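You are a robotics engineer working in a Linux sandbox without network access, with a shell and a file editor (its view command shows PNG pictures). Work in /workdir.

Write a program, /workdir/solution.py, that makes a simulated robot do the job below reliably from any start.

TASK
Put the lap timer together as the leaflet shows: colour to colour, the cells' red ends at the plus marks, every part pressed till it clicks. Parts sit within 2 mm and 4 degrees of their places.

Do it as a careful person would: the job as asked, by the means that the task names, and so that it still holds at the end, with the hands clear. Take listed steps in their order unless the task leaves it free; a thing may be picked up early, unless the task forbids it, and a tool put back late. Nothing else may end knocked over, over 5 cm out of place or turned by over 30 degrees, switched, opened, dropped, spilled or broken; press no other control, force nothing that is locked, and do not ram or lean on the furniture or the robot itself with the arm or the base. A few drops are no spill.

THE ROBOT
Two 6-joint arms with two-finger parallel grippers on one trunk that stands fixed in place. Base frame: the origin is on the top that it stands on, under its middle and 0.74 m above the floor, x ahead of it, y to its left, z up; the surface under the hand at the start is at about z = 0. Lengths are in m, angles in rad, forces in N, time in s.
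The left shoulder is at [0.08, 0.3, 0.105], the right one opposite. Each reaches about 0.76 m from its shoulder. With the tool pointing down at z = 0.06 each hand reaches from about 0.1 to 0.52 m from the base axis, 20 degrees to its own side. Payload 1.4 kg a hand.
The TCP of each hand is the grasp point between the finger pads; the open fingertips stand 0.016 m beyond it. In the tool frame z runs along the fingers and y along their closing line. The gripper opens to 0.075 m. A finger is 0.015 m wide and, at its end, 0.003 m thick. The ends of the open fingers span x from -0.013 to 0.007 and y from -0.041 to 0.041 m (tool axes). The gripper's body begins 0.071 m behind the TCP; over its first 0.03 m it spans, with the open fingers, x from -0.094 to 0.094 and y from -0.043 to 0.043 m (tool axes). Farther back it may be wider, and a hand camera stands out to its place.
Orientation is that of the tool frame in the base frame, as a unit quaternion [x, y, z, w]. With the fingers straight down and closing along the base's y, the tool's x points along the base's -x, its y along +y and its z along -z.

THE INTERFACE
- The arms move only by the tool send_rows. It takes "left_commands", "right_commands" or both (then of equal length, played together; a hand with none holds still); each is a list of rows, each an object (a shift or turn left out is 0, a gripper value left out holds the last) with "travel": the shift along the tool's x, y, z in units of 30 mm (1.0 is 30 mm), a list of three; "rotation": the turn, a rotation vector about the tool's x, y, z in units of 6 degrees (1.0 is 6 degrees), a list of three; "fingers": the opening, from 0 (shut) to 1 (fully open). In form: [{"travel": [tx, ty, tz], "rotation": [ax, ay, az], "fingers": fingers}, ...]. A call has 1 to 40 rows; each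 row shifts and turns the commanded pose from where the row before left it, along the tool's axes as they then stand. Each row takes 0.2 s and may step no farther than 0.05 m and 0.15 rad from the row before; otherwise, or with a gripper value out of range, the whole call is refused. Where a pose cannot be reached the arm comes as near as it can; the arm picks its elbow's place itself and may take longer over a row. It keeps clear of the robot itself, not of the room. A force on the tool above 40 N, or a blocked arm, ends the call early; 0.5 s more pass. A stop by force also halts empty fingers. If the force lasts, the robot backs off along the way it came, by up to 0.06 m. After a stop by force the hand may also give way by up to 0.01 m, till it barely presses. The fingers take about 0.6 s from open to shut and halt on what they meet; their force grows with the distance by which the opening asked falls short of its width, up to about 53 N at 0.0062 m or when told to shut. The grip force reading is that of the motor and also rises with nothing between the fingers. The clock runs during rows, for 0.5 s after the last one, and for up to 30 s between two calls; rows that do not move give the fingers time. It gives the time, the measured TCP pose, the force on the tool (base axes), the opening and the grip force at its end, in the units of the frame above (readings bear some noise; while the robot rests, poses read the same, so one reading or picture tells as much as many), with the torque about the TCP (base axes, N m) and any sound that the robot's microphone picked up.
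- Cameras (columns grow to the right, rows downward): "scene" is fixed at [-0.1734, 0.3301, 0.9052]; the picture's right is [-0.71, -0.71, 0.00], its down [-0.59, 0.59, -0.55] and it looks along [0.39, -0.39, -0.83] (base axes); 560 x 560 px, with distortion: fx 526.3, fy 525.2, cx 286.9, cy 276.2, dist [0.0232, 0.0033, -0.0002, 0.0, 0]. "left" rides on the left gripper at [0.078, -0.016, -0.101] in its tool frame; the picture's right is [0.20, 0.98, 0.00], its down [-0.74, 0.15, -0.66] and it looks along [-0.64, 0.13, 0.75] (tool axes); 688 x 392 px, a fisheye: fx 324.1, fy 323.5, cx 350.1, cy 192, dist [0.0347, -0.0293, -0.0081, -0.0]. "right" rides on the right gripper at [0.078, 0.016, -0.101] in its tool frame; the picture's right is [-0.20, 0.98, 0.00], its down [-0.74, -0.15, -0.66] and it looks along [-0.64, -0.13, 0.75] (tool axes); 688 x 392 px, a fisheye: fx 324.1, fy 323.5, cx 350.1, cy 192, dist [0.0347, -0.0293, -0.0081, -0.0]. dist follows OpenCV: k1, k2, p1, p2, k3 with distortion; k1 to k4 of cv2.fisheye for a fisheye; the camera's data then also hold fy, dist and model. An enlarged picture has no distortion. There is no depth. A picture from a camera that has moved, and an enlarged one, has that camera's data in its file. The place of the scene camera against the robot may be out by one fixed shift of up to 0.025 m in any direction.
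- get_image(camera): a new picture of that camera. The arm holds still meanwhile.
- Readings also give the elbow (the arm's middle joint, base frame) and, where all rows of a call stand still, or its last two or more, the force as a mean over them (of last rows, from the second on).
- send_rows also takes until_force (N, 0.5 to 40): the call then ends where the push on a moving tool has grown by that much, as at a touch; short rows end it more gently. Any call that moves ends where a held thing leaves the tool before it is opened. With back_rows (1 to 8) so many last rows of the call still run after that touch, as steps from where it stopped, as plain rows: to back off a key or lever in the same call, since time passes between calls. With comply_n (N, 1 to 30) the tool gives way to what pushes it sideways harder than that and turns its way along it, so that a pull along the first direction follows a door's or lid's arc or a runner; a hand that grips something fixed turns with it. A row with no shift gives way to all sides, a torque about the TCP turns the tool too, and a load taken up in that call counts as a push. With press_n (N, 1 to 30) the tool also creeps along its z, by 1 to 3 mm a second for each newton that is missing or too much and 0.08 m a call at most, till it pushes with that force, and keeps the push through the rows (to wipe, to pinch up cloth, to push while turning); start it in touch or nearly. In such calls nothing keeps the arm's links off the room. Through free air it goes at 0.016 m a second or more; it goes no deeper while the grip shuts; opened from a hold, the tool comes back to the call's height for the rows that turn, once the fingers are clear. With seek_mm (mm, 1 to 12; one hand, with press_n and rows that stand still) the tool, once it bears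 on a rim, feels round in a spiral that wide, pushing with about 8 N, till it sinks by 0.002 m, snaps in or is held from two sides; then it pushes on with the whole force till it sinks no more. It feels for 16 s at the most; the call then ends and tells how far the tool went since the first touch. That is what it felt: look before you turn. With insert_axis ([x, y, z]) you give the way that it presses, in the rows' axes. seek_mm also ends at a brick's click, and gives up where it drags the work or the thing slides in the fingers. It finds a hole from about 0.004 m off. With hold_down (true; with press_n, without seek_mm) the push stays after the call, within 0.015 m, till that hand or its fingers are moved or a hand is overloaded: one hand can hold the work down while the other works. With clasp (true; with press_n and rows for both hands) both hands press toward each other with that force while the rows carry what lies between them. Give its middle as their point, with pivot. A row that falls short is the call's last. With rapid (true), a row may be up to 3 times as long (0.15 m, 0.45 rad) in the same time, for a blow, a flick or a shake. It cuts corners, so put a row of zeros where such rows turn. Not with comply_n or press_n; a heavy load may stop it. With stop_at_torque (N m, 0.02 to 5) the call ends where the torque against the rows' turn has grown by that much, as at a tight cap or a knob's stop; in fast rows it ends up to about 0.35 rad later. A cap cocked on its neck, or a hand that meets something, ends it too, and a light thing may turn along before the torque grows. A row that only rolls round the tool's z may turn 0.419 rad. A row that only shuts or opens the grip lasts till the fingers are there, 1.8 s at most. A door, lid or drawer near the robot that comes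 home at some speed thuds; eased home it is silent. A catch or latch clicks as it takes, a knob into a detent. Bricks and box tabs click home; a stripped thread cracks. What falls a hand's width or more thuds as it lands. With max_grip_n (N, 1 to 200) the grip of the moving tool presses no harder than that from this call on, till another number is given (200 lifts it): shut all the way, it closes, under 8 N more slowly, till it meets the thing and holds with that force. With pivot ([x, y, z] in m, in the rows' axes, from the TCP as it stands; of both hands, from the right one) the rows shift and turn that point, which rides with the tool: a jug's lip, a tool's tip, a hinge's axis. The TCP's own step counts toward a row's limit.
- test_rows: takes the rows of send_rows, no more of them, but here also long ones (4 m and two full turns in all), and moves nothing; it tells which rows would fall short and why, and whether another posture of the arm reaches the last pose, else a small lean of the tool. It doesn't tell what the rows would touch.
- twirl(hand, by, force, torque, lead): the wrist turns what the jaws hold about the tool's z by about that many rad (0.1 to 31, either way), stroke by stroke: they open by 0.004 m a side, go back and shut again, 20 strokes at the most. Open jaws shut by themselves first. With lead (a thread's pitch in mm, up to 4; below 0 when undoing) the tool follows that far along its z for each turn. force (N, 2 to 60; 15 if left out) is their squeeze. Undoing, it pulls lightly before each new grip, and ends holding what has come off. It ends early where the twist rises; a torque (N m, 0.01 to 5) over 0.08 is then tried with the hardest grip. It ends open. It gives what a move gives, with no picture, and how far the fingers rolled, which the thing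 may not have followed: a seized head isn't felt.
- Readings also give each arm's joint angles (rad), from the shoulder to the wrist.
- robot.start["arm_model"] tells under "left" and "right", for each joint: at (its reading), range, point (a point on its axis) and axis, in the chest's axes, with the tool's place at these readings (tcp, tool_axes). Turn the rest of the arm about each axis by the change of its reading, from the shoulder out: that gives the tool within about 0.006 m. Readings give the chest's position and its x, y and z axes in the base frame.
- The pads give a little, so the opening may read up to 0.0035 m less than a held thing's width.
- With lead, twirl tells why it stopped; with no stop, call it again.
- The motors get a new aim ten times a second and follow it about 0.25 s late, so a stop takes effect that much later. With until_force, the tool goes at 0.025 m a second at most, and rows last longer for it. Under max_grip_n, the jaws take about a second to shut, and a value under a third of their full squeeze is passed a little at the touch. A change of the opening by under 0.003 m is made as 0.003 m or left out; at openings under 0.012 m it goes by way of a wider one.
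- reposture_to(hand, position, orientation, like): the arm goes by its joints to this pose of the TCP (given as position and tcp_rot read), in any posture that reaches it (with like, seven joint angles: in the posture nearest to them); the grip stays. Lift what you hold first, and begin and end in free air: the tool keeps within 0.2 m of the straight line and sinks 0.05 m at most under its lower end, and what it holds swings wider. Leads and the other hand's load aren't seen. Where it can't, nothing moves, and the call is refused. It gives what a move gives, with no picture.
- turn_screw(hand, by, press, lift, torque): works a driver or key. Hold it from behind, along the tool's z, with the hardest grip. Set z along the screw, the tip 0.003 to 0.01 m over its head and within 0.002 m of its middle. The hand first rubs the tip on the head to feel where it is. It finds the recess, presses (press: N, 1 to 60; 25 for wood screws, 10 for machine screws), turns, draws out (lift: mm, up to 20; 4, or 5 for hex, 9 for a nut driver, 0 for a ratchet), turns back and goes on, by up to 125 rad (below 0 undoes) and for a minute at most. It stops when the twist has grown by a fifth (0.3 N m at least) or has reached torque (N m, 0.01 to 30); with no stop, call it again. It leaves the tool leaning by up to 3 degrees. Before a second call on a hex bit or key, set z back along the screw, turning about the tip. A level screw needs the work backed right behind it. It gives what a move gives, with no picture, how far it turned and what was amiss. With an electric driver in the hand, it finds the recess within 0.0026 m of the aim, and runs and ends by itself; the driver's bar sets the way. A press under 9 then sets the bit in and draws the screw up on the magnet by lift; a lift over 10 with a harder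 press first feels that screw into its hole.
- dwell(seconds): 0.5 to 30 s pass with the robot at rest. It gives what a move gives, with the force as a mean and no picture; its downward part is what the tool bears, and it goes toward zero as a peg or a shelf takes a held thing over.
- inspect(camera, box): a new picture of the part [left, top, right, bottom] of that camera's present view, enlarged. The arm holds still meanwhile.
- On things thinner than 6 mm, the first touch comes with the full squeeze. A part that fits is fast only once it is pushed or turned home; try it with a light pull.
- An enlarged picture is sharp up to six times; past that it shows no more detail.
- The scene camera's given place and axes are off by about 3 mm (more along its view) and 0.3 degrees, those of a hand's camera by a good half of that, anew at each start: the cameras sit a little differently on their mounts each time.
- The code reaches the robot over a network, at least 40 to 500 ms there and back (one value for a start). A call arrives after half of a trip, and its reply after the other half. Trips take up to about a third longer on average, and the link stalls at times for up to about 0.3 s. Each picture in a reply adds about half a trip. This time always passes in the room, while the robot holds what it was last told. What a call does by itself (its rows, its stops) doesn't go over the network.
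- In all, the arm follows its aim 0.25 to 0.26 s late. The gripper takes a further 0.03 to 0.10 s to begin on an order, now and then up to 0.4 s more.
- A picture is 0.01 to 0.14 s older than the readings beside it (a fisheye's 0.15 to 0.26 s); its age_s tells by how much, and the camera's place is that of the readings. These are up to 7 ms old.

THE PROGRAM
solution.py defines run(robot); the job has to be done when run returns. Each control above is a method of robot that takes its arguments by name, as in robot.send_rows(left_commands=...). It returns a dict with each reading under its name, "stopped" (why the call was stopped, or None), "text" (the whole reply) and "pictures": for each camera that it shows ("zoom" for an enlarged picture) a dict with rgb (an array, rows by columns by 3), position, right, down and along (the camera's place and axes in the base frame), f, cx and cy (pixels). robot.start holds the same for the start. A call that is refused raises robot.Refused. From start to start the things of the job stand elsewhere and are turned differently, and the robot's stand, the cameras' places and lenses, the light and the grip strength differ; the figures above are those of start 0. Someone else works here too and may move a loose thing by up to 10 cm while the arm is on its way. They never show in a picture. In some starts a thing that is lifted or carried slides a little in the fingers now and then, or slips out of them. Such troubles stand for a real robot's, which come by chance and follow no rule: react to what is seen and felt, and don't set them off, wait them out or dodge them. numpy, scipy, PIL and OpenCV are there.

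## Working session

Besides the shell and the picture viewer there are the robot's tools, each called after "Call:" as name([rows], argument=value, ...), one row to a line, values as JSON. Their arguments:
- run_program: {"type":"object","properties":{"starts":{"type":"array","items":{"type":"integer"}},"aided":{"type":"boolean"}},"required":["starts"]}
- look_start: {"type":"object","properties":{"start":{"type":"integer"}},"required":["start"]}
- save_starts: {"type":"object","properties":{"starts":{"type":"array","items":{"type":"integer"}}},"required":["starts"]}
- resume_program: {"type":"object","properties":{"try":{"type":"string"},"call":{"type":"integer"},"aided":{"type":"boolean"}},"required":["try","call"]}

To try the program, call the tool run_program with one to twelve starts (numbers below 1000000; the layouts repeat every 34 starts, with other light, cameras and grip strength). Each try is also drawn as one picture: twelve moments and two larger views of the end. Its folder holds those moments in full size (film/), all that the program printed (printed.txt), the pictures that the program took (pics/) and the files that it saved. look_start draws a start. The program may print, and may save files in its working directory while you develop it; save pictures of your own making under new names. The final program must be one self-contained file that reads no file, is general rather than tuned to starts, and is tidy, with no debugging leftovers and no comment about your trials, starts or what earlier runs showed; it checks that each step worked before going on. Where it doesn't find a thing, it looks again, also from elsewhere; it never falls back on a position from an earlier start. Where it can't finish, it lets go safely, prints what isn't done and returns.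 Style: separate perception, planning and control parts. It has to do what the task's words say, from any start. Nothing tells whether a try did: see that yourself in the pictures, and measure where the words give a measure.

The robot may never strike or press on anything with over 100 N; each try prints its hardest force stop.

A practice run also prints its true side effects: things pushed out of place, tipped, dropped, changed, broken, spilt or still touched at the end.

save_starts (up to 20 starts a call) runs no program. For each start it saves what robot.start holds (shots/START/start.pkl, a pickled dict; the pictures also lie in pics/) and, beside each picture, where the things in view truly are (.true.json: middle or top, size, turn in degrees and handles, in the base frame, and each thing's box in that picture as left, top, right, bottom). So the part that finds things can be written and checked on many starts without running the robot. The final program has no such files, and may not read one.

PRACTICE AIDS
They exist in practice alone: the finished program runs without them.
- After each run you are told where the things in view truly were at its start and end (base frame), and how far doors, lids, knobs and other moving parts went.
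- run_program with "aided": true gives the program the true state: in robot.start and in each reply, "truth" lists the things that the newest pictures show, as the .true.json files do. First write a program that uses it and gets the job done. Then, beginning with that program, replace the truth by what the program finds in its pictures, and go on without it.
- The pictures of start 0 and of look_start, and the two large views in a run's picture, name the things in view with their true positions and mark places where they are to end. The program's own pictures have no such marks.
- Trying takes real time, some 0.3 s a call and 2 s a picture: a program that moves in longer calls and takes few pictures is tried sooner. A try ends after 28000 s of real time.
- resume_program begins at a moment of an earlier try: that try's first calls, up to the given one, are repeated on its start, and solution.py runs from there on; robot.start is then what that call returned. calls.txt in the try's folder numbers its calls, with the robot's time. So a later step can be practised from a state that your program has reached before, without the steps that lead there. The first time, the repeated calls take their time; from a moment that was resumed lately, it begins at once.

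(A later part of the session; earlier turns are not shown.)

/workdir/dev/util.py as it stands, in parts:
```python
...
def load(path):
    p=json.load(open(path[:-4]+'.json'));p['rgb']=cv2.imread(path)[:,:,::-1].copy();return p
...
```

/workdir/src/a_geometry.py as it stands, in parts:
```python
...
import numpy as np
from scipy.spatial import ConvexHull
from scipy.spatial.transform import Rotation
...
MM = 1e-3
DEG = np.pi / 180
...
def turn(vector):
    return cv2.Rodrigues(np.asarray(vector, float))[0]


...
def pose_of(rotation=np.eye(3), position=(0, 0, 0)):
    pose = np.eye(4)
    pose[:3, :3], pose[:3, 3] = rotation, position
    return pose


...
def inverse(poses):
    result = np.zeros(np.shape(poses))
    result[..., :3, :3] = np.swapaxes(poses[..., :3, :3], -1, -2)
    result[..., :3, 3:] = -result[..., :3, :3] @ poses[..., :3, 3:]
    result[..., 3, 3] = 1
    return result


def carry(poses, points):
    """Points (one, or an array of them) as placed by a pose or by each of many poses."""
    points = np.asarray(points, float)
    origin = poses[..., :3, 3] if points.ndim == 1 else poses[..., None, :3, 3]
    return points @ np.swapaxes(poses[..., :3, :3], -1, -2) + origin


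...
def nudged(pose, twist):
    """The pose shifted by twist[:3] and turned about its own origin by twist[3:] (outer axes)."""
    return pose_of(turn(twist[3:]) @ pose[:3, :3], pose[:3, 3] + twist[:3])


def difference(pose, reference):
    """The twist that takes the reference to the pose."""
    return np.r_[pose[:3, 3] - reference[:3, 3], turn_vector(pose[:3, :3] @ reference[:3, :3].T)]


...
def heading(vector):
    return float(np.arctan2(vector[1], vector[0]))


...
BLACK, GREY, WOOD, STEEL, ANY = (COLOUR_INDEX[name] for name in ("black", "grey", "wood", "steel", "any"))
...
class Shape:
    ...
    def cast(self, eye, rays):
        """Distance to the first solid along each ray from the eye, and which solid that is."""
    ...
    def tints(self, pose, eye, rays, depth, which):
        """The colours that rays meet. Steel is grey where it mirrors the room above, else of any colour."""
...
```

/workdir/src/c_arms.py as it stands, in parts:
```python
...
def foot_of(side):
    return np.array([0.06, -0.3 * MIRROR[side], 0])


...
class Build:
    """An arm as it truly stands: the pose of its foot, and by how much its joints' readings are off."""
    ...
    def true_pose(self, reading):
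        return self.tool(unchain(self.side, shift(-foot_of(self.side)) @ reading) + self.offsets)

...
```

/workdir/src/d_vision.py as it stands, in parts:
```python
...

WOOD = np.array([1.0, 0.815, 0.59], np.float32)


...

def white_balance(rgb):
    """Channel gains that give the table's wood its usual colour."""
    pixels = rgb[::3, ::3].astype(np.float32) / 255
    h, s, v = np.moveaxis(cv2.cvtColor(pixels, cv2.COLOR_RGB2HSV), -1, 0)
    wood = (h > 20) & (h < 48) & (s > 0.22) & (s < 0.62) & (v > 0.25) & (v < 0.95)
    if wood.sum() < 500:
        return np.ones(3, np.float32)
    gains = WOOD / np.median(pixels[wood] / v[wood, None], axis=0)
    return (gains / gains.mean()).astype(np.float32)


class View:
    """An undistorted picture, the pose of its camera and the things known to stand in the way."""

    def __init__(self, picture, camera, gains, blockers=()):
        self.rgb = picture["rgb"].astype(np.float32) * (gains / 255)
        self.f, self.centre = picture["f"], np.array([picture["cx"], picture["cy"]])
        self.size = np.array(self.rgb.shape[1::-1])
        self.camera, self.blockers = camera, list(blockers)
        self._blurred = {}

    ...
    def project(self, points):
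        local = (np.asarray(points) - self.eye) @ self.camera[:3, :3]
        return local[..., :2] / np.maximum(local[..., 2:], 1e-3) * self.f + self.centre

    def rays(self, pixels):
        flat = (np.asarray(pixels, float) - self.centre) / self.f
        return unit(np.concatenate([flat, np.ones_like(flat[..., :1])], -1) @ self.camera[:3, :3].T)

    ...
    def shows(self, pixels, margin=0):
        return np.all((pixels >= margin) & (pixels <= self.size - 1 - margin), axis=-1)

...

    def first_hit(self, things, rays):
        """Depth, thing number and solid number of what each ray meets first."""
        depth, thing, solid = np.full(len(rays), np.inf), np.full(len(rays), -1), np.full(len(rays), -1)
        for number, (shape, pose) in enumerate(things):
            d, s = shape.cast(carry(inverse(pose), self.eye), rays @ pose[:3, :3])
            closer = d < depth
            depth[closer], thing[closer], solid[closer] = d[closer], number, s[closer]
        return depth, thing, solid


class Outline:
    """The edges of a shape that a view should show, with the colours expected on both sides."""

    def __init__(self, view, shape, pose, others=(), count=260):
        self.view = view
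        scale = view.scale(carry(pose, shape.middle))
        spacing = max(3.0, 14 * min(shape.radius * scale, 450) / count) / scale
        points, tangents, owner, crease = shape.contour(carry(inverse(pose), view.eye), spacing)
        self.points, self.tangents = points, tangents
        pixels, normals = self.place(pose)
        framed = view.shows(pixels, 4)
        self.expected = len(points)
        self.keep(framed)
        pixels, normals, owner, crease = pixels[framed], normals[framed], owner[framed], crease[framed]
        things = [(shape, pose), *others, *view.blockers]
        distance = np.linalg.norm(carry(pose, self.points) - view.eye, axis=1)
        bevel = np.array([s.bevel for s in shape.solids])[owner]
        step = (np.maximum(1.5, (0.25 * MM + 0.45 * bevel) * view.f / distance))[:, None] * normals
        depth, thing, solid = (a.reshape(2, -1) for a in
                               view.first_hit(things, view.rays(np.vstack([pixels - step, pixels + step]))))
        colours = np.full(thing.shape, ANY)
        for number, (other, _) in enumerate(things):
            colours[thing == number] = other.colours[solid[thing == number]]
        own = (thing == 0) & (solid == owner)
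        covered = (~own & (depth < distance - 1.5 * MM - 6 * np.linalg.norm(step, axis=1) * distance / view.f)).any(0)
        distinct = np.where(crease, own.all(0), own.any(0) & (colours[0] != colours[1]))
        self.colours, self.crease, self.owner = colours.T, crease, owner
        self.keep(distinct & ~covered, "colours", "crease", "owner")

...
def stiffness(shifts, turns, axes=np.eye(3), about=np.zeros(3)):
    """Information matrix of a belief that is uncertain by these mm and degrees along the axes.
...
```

View /workdir/v/m8_9.png

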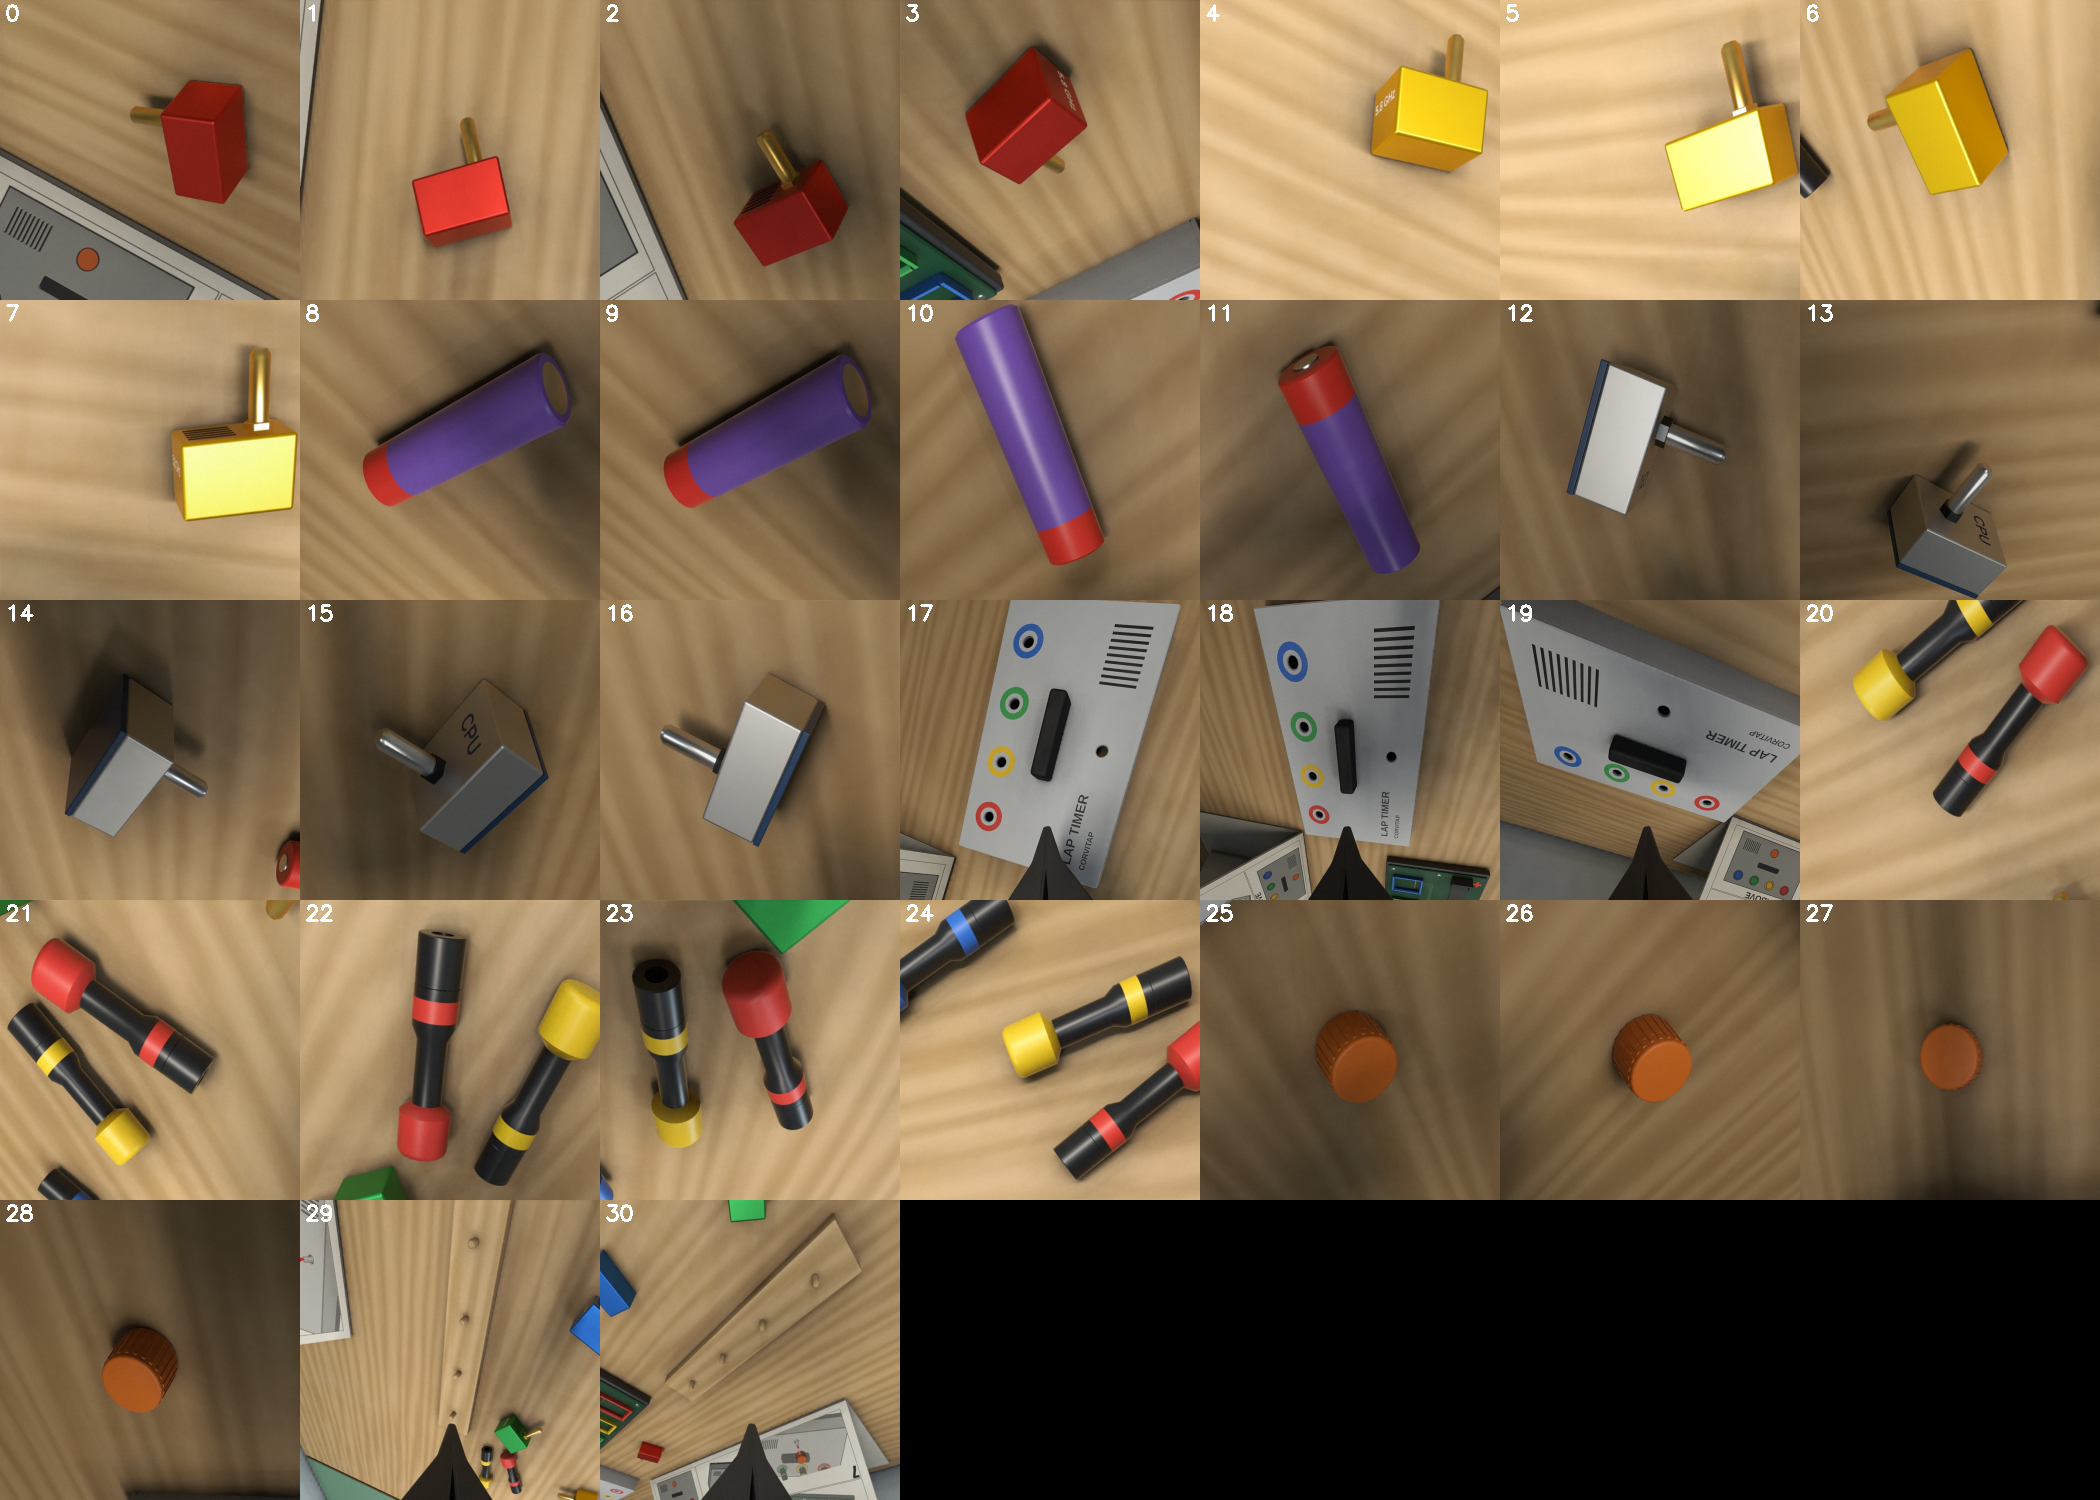

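View /workdir/v/sc6.png

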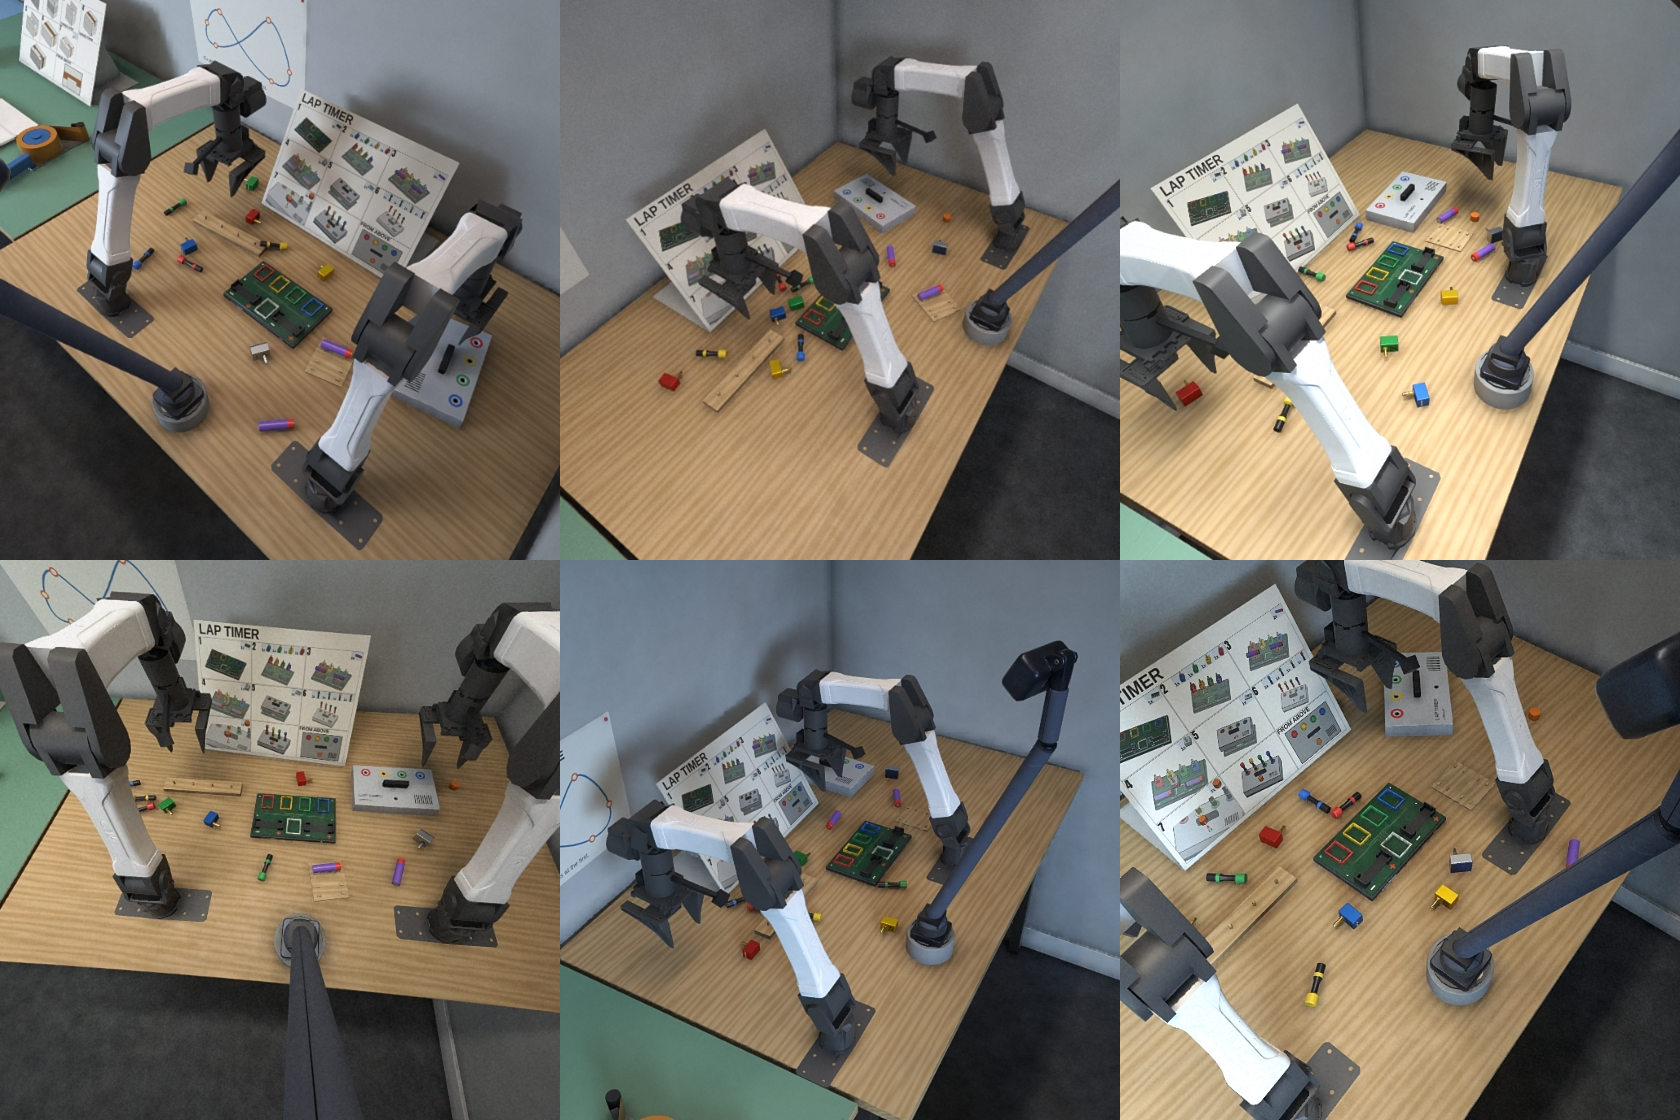

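View /workdir/v/scatter.png

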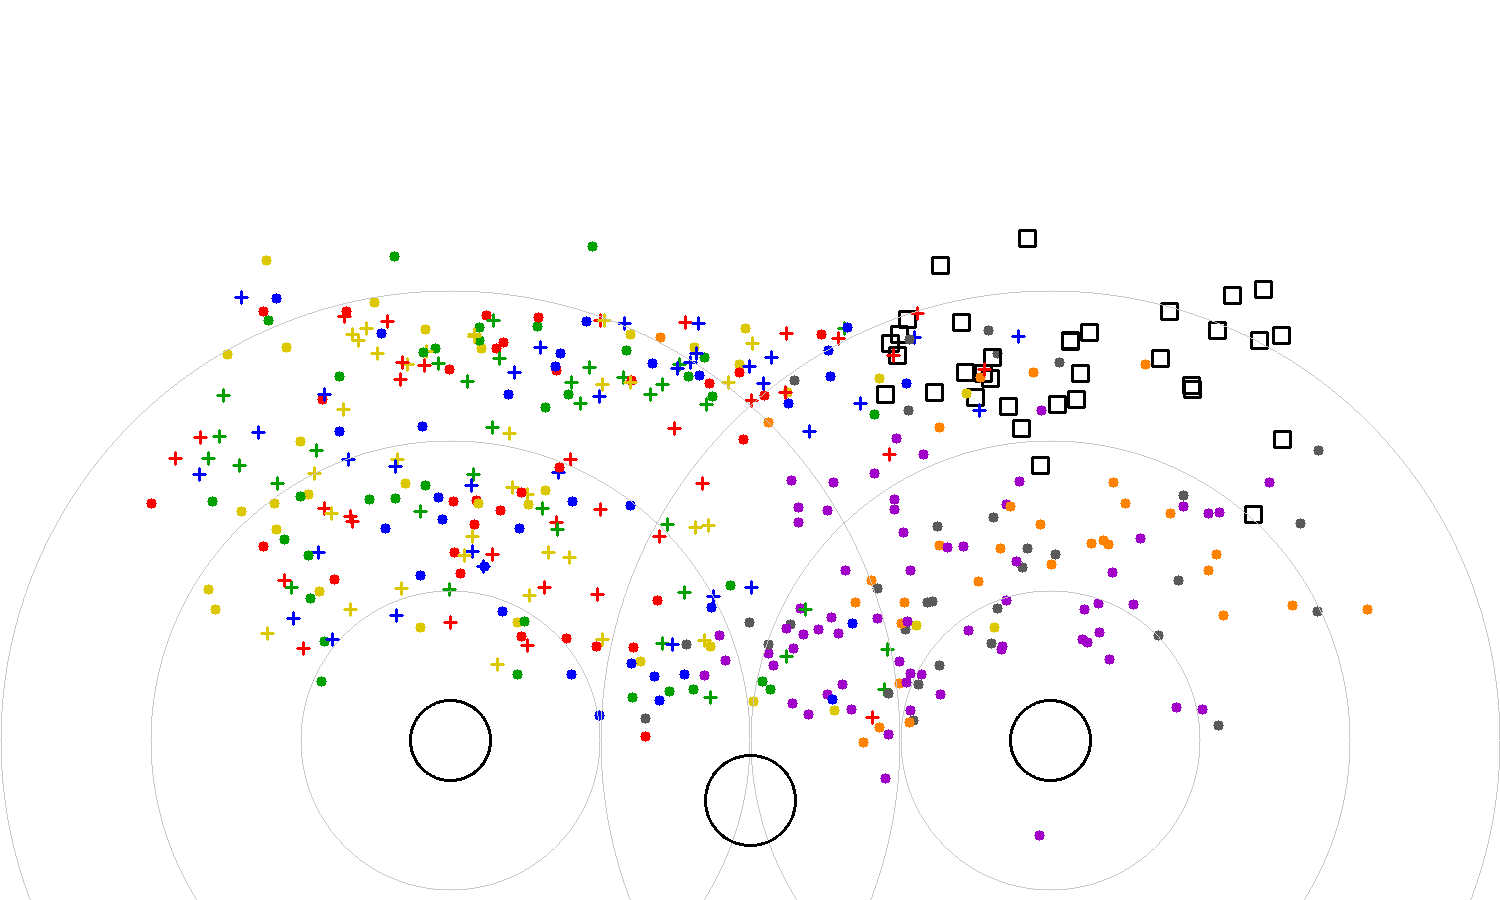

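```bash
cd /workdir; python - <<'EOF'
import re
s=open('src/d_vision.py').read()
s=s.replace('''WOOD = np.array([1.0, 0.815, 0.59], np.float32)
''','''TABLE_TINT = np.array([1.0, 0.815, 0.59], np.float32)
''')
a=s.index('def white_balance');b=s.index('class View')
s=s[:a]+'''def table_tone(rgb):
    """The usual colour of the table's wood in a picture, or None if little of it shows."""
    pixels = np.ascontiguousarray(rgb[::4, ::4], np.float32)
    h, s, v = np.moveaxis(cv2.cvtColor(pixels, cv2.COLOR_RGB2HSV), -1, 0)
    wood = (h > 20) & (h < 48) & (s > 0.22) & (s < 0.62) & (v > 0.15) & (v < 0.98)
    return np.median(pixels[wood], axis=0) if wood.mean() > 0.03 else None


def white_balance(rgb):
    """Channel gains that give the table's wood its usual tint."""
    tone = table_tone(rgb / 255)
    gains = np.ones(3, np.float32) if tone is None else TABLE_TINT / tone
    return gains / gains.mean()


'''+s[b:]
s=s.replace('''        self.rgb = picture["rgb"].astype(np.float32) * (gains / 255)
''','''        rgb = picture["rgb"].astype(np.float32) * (gains / 255)
        tone = table_tone(rgb)
        self.rgb = rgb * np.float32(0.7 / (np.percentile(rgb[::4, ::4], 92) + 0.05 if tone is None else tone[0]))
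''')
a=s.index('    def first_hit');b=s.index('class Outline')
s=s[:a]+'''    def first_hit(self, things, rays):
        """Depth, thing number, solid number and colour of what each ray meets first."""
        depth = np.full(len(rays), np.inf)
        thing, solid, colour = (np.full(len(rays), value) for value in (-1, -1, ANY))
        for number, (shape, pose) in enumerate(things):
            d, s = shape.cast(carry(inverse(pose), self.eye), rays @ pose[:3, :3])
            closer = d < depth
            if closer.any():
                depth[closer], thing[closer], solid[closer] = d[closer], number, s[closer]
                colour[closer] = shape.tints(pose, self.eye, rays[closer], d[closer], s[closer])
        return depth, thing, solid, colour

    def cover(self, things, margin=0):
        """The pixels that these things take up, widened by so many pixels."""
        covered = np.zeros(self.size[::-1], np.uint8)
        for shape, pose in things:
            for solid in shape.solids:
                points = carry(pose, solid.points)
                if ((points - self.eye) @ self.camera[:3, 2]).max() > 0.03:
                    outline = cv2.convexHull(np.clip(self.project(points), -2e4, 2e4).astype(np.int32))
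                    cv2.fillConvexPoly(covered, outline, 1)
        return cv2.dilate(covered, np.ones((2 * int(margin) + 1,) * 2, np.uint8)) > 0


'''+s[b:]
s=s.replace('''        depth, thing, solid = (a.reshape(2, -1) for a in
                               view.first_hit(things, view.rays(np.vstack([pixels - step, pixels + step]))))
        colours = np.full(thing.shape, ANY)
        for number, (other, _) in enumerate(things):
            colours[thing == number] = other.colours[solid[thing == number]]
''','''        hits = view.first_hit(things, view.rays(np.vstack([pixels - step, pixels + step])))
        depth, thing, solid, colours = (column.reshape(2, -1) for column in hits)
''')
s=s.replace("own.any(0) & (colours[0] != colours[1]))","own.any(0) & ((colours[0] != colours[1]) | (thing < 0).any(0)))")
open('src/d_vision.py','w').write(s)
EOF
cat > src/f_calibration.py <<'EOF'


# ======================================================================================
# Perception: where the arms and the cameras truly are
# ======================================================================================

def camera_pose(picture):
    axes = np.array([picture["right"], picture["down"], picture["along"]], float).T
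    return pose_of(Rotation.from_matrix(axes).as_matrix(), picture["position"])


def tool_reading(reply, side):
    return pose_of(Rotation.from_quat(reply[f"{side}_tcp_rot"]).as_matrix(), reply[f"{side}_position"])


def flat_pose(x, y, angle):
    return pose_of(turn(angle * Z), (x, y, 0))


class Rig:
    """The errors of the arms' readings and of the cameras' places, learnt from sightings of the timer's base."""

    ARM_SPREAD = np.r_[np.array([0.7, 0.7, 0.7, 4, 1.5, 2.5]) * DEG, [4 * MM] * 3, [0.5 * DEG] * 2,
                       [1.5 * MM] * 3, [0.25 * DEG] * 3]
    SPREAD = np.r_[ARM_SPREAD, ARM_SPREAD, [15 * MM] * 3, [0.35 * DEG] * 3, 1, 1, 10]

    def __init__(self, start):
        self.homes = {side: tool_reading(start, side) for side in MIRROR}
        self.given_mounts = {side: inverse(self.homes[side]) @ camera_pose(start["pictures"][side]) for side in MIRROR}
        self.builds, self.mounts, self.sightings = {}, {}, []
        self.adopt(np.zeros(len(self.SPREAD)))

    def adopt(self, values):
        self.values = values
        for side, own in zip(MIRROR, values[:34].reshape(2, -1)):
            build = Build(side, pose_of(turn([*own[9:11], 0]), foot_of(side)), own[:6])
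            build.foot[:3, 3] += (self.homes[side] - build.true_pose(self.homes[side]))[:3, 3] + own[6:9]
            self.builds[side], self.mounts[side] = build, nudged(self.given_mounts[side], own[11:])
        self.scene_error, self.base = values[34:40], flat_pose(*values[40:])

    def camera(self, name, given):
        """The true pose of a camera whose pose is given as this."""
        if name == "scene":
            return nudged(given, self.scene_error)
        return self.builds[name].true_pose(given @ inverse(self.given_mounts[name])) @ self.mounts[name]

    def learn(self, name, view, fit):
        """Take in one more sighting of the base, and explain all of them anew."""
        lever = fit.pose[:3, 3] - view.eye
        wobble = stiffness(0.6, 0.05 if name == "scene" else 0.2, about=-0.6 * lever)
        weight = np.linalg.cholesky(np.linalg.inv(fit.covariance + np.linalg.inv(wobble))).T
        if not self.sightings:
            self.values[40:] = *fit.pose[:2, 3], heading(fit.pose[:3, 0])
        self.sightings.append((name, view.given, inverse(view.camera) @ fit.pose, weight))
        found = least_squares(self.misfits, self.values / self.SPREAD, loss="soft_l1", f_scale=2.5, max_nfev=12)
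        self.adopt(found.x * self.SPREAD)

    def misfits(self, scaled):
        self.adopt(scaled * self.SPREAD)
        return np.concatenate([scaled] + [weight @ difference(self.camera(name, given) @ seen, self.base)
                                          for name, given, seen, weight in self.sightings])

    def sighted(self, name):
        return sum(sighting[0] == name for sighting in self.sightings)
EOF
sed -i 's/^from scipy.spatial import ConvexHull/from scipy.optimize import least_squares\nfrom scipy.spatial import ConvexHull/' src/a_geometry.py
python - <<'EOF'
import pickle
s=pickle.load(open('/workdir/shots/0/start.pkl','rb'))
print(s.keys())
for c,p in s['pictures'].items(): print(c,{k:v for k,v in p.items() if k!='rgb'})
print(s['left_position'],s['left_tcp_rot'])
j=pickle.load(open('/workdir/runs/011_start12/j.pkl','rb'))
for e in j:
    if e['tag'] in('until','press'): print([l[:300] for l in e['text'].split('\n') if 'truth' not in l][:30])
EOF
```

```text
dict_keys(['stopped', 'text', 'time_s', 'left_position', 'left_tcp_rot', 'left_ft_force', 'left_wrist_torque', 'left_gripper_width', 'left_gripper_force', 'left_joint angles', 'left_elbow', 'right_position', 'right_tcp_rot', 'right_ft_force', 'right_wrist_torque', 'right_gripper_width', 'right_gripper_force', 'right_joint angles', 'right_elbow', 'chest position', 'chest axes', 'pictures', 'arm_model'])
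scene {'position': array([-0.1734,  0.3301,  0.9052]), 'right': array([-0.7053, -0.7089,  0.    ]), 'down': array([-0.5909,  0.5879, -0.5524]), 'along': array([ 0.3916, -0.3896, -0.8336]), 'f': 526.3, 'cx': 286.9, 'cy': 276.2, 'fy': 525.2, 'dist': array([ 0.0232,  0.0033, -0.0002,  0.    ,  0.    ]), 'model': 'radial', 'age_s': 0.059}
right {'position': array([ 0.3205, -0.2824,  0.2317]), 'right': array([0.2043, 0.9789, 0.0021]), 'down': array([ 0.7396, -0.1558,  0.6548]), 'along': array([ 0.6413, -0.1323, -0.7559]), 'f': 324.1, 'cx': 350.1, 'cy': 192.0, 'fy': 323.5, 'dist': array([ 0.0347, -0.0293, -0.0081, -0.    ]), 'model': 'fisheye', 'age_s': 0.232}
left {'position': array([0.32  , 0.282 , 0.2352]), 'right': array([-0.2042,  0.9789, -0.0033]), 'down': array([0.7386, 0.1562, 0.6558]), 'along': array([ 0.6424,  0.1316, -0.755 ]), 'f': 324.1, 'cx': 350.1, 'cy': 192.0, 'fy': 323.5, 'dist': array([ 0.0347, -0.0293, -0.0081, -0.    ]), 'model': 'fisheye', 'age_s': 0.217}
[0.3984, 0.2979, 0.1341] [-0.001, 1.0, -0.002, 0.0]
['time_s: 149.0', 'left_position: [0.24, 0.5514, 0.0186]', 'left_tcp_rot: [-0.149, 0.989, 0.003, -0.001]', 'left_ft_force: [-0.1, -0.5, 0.4]', 'left_wrist_torque: [0.01, -0.01, 0.0]', 'left_gripper_width: 0.0', 'left_gripper_force: 38.4', 'left_joint angles: [-0.869, 0.351, 0.0, 1.843, 0.944, 1.578, -0.571]', 'left_elbow: [0.1309, 0.3839, 0.3527]', 'right_position: [0.3994, -0.2982, 0.1304]', 'right_tcp_rot: [0.001, 1.0, 0.002, 0.003]', 'right_ft_force: [0.0, 0.1, 1.1]', 'right_wrist_torque: [0.03, -0.03, 0.01]', 'right_gripper_width: 0.075', 'right_gripper_force: 0.1', 'right_joint angles: [0.003, 0.436, 0.0, 1.271, 1.431, 1.567, 0.005]', 'right_elbow: [0.191, -0.2998, 0.3442]', "left joints allow a turn about the tool's z of: [1.396, -2.793]", 'chest position: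 [0.0003, -0.0002, 0.1049]', 'chest axes: [[1.0, 0.0, 0.0], [0.0, 1.0, 0.0], [0.0, 0.0, 1.0]]', "stopped in row 7 (left hand): the force on the tool changed by as much as was asked; the commanded pose now lies on the row's line, as far along as the tool got"]
['time_s: 152.7', 'left_position: [0.2404, 0.5512, 0.017]', 'left_tcp_rot: [-0.148, 0.989, 0.004, -0.001]', 'left_ft_force: [2.1, 0.6, 14.9]', 'left_mean force: [1.08, 0.25, 15.09]', 'left_wrist_torque: [-0.03, -0.07, 0.03]', 'left_gripper_width: 0.0', 'left_gripper_force: 38.4', 'left_joint angles: [-0.867, 0.353, 0.0, 1.848, 0.937, 1.578, -0.569]', 'left_elbow: [0.1322, 0.385, 0.353]', 'right_position: [0.3994, -0.2982, 0.1304]', 'right_tcp_rot: [0.001, 1.0, 0.002, 0.003]', 'right_ft_force: [-0.4, -0.7, 0.8]', 'right_mean force: [-0.02, -0.06, -0.02]', 'right_wrist_torque: [0.01, -0.01, 0.01]', 'right_gripper_width: 0.075', 'right_gripper_force: 0.1', 'right_joint angles: [0.003, 0.436, 0.0, 1.271, 1.431, 1.567, 0.005]', 'right_elbow: [0.191, -0.2998, 0.3442]', "left joints allow a turn about the tool's z of: [1.396, -2.793]", 'chest position: [0.0003, -0.0002, 0.1049]', 'chest axes: [[1.0, 0.0, 0.0001], [0.0, 1.0, 0.0003], [-0.0001, -0.0003, 1.0]]']
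['time_s: 157.7', 'left_position: [0.2388, 0.5498, 0.0142]', 'left_tcp_rot: [-0.148, 0.989, 0.003, -0.006]', 'left_ft_force: [0.9, -1.1, 26.9]', 'left_mean force: [1.93, 0.43, 26.06]', 'left_wrist_torque: [0.04, -0.1, 0.04]', 'left_gripper_width: 0.0', 'left_gripper_force: 38.9', 'left_joint angles: [-0.866, 0.354, 0.0, 1.857, 0.934, 1.583, -0.569]', 'left_elbow: [0.1322, 0.385, 0.353]', 'right_position: [0.3994, -0.2982, 0.1304]', 'right_tcp_rot: [0.001, 1.0, 0.002, 0.003]', 'right_ft_force: [-0.6, -0.7, -0.2]', 'right_mean force: [0.13, 0.06, -0.23]', 'right_wrist_torque: [0.0, 0.01, -0.03]', 'right_gripper_width: 0.075', 'right_gripper_force: 0.0', 'right_joint angles: [0.003, 0.436, 0.0, 1.271, 1.431, 1.567, 0.005]', 'right_elbow: [0.191, -0.2998, 0.3442]', "left joints allow a turn about the tool's z of: [1.396, -2.793]", 'chest position: [0.0003, -0.0002, 0.1049]', 'chest axes: [[1.0, 0.0, 0.0002], [0.0, 1.0, 0.0005], [-0.0002, -0.0005, 1.0]]']
```

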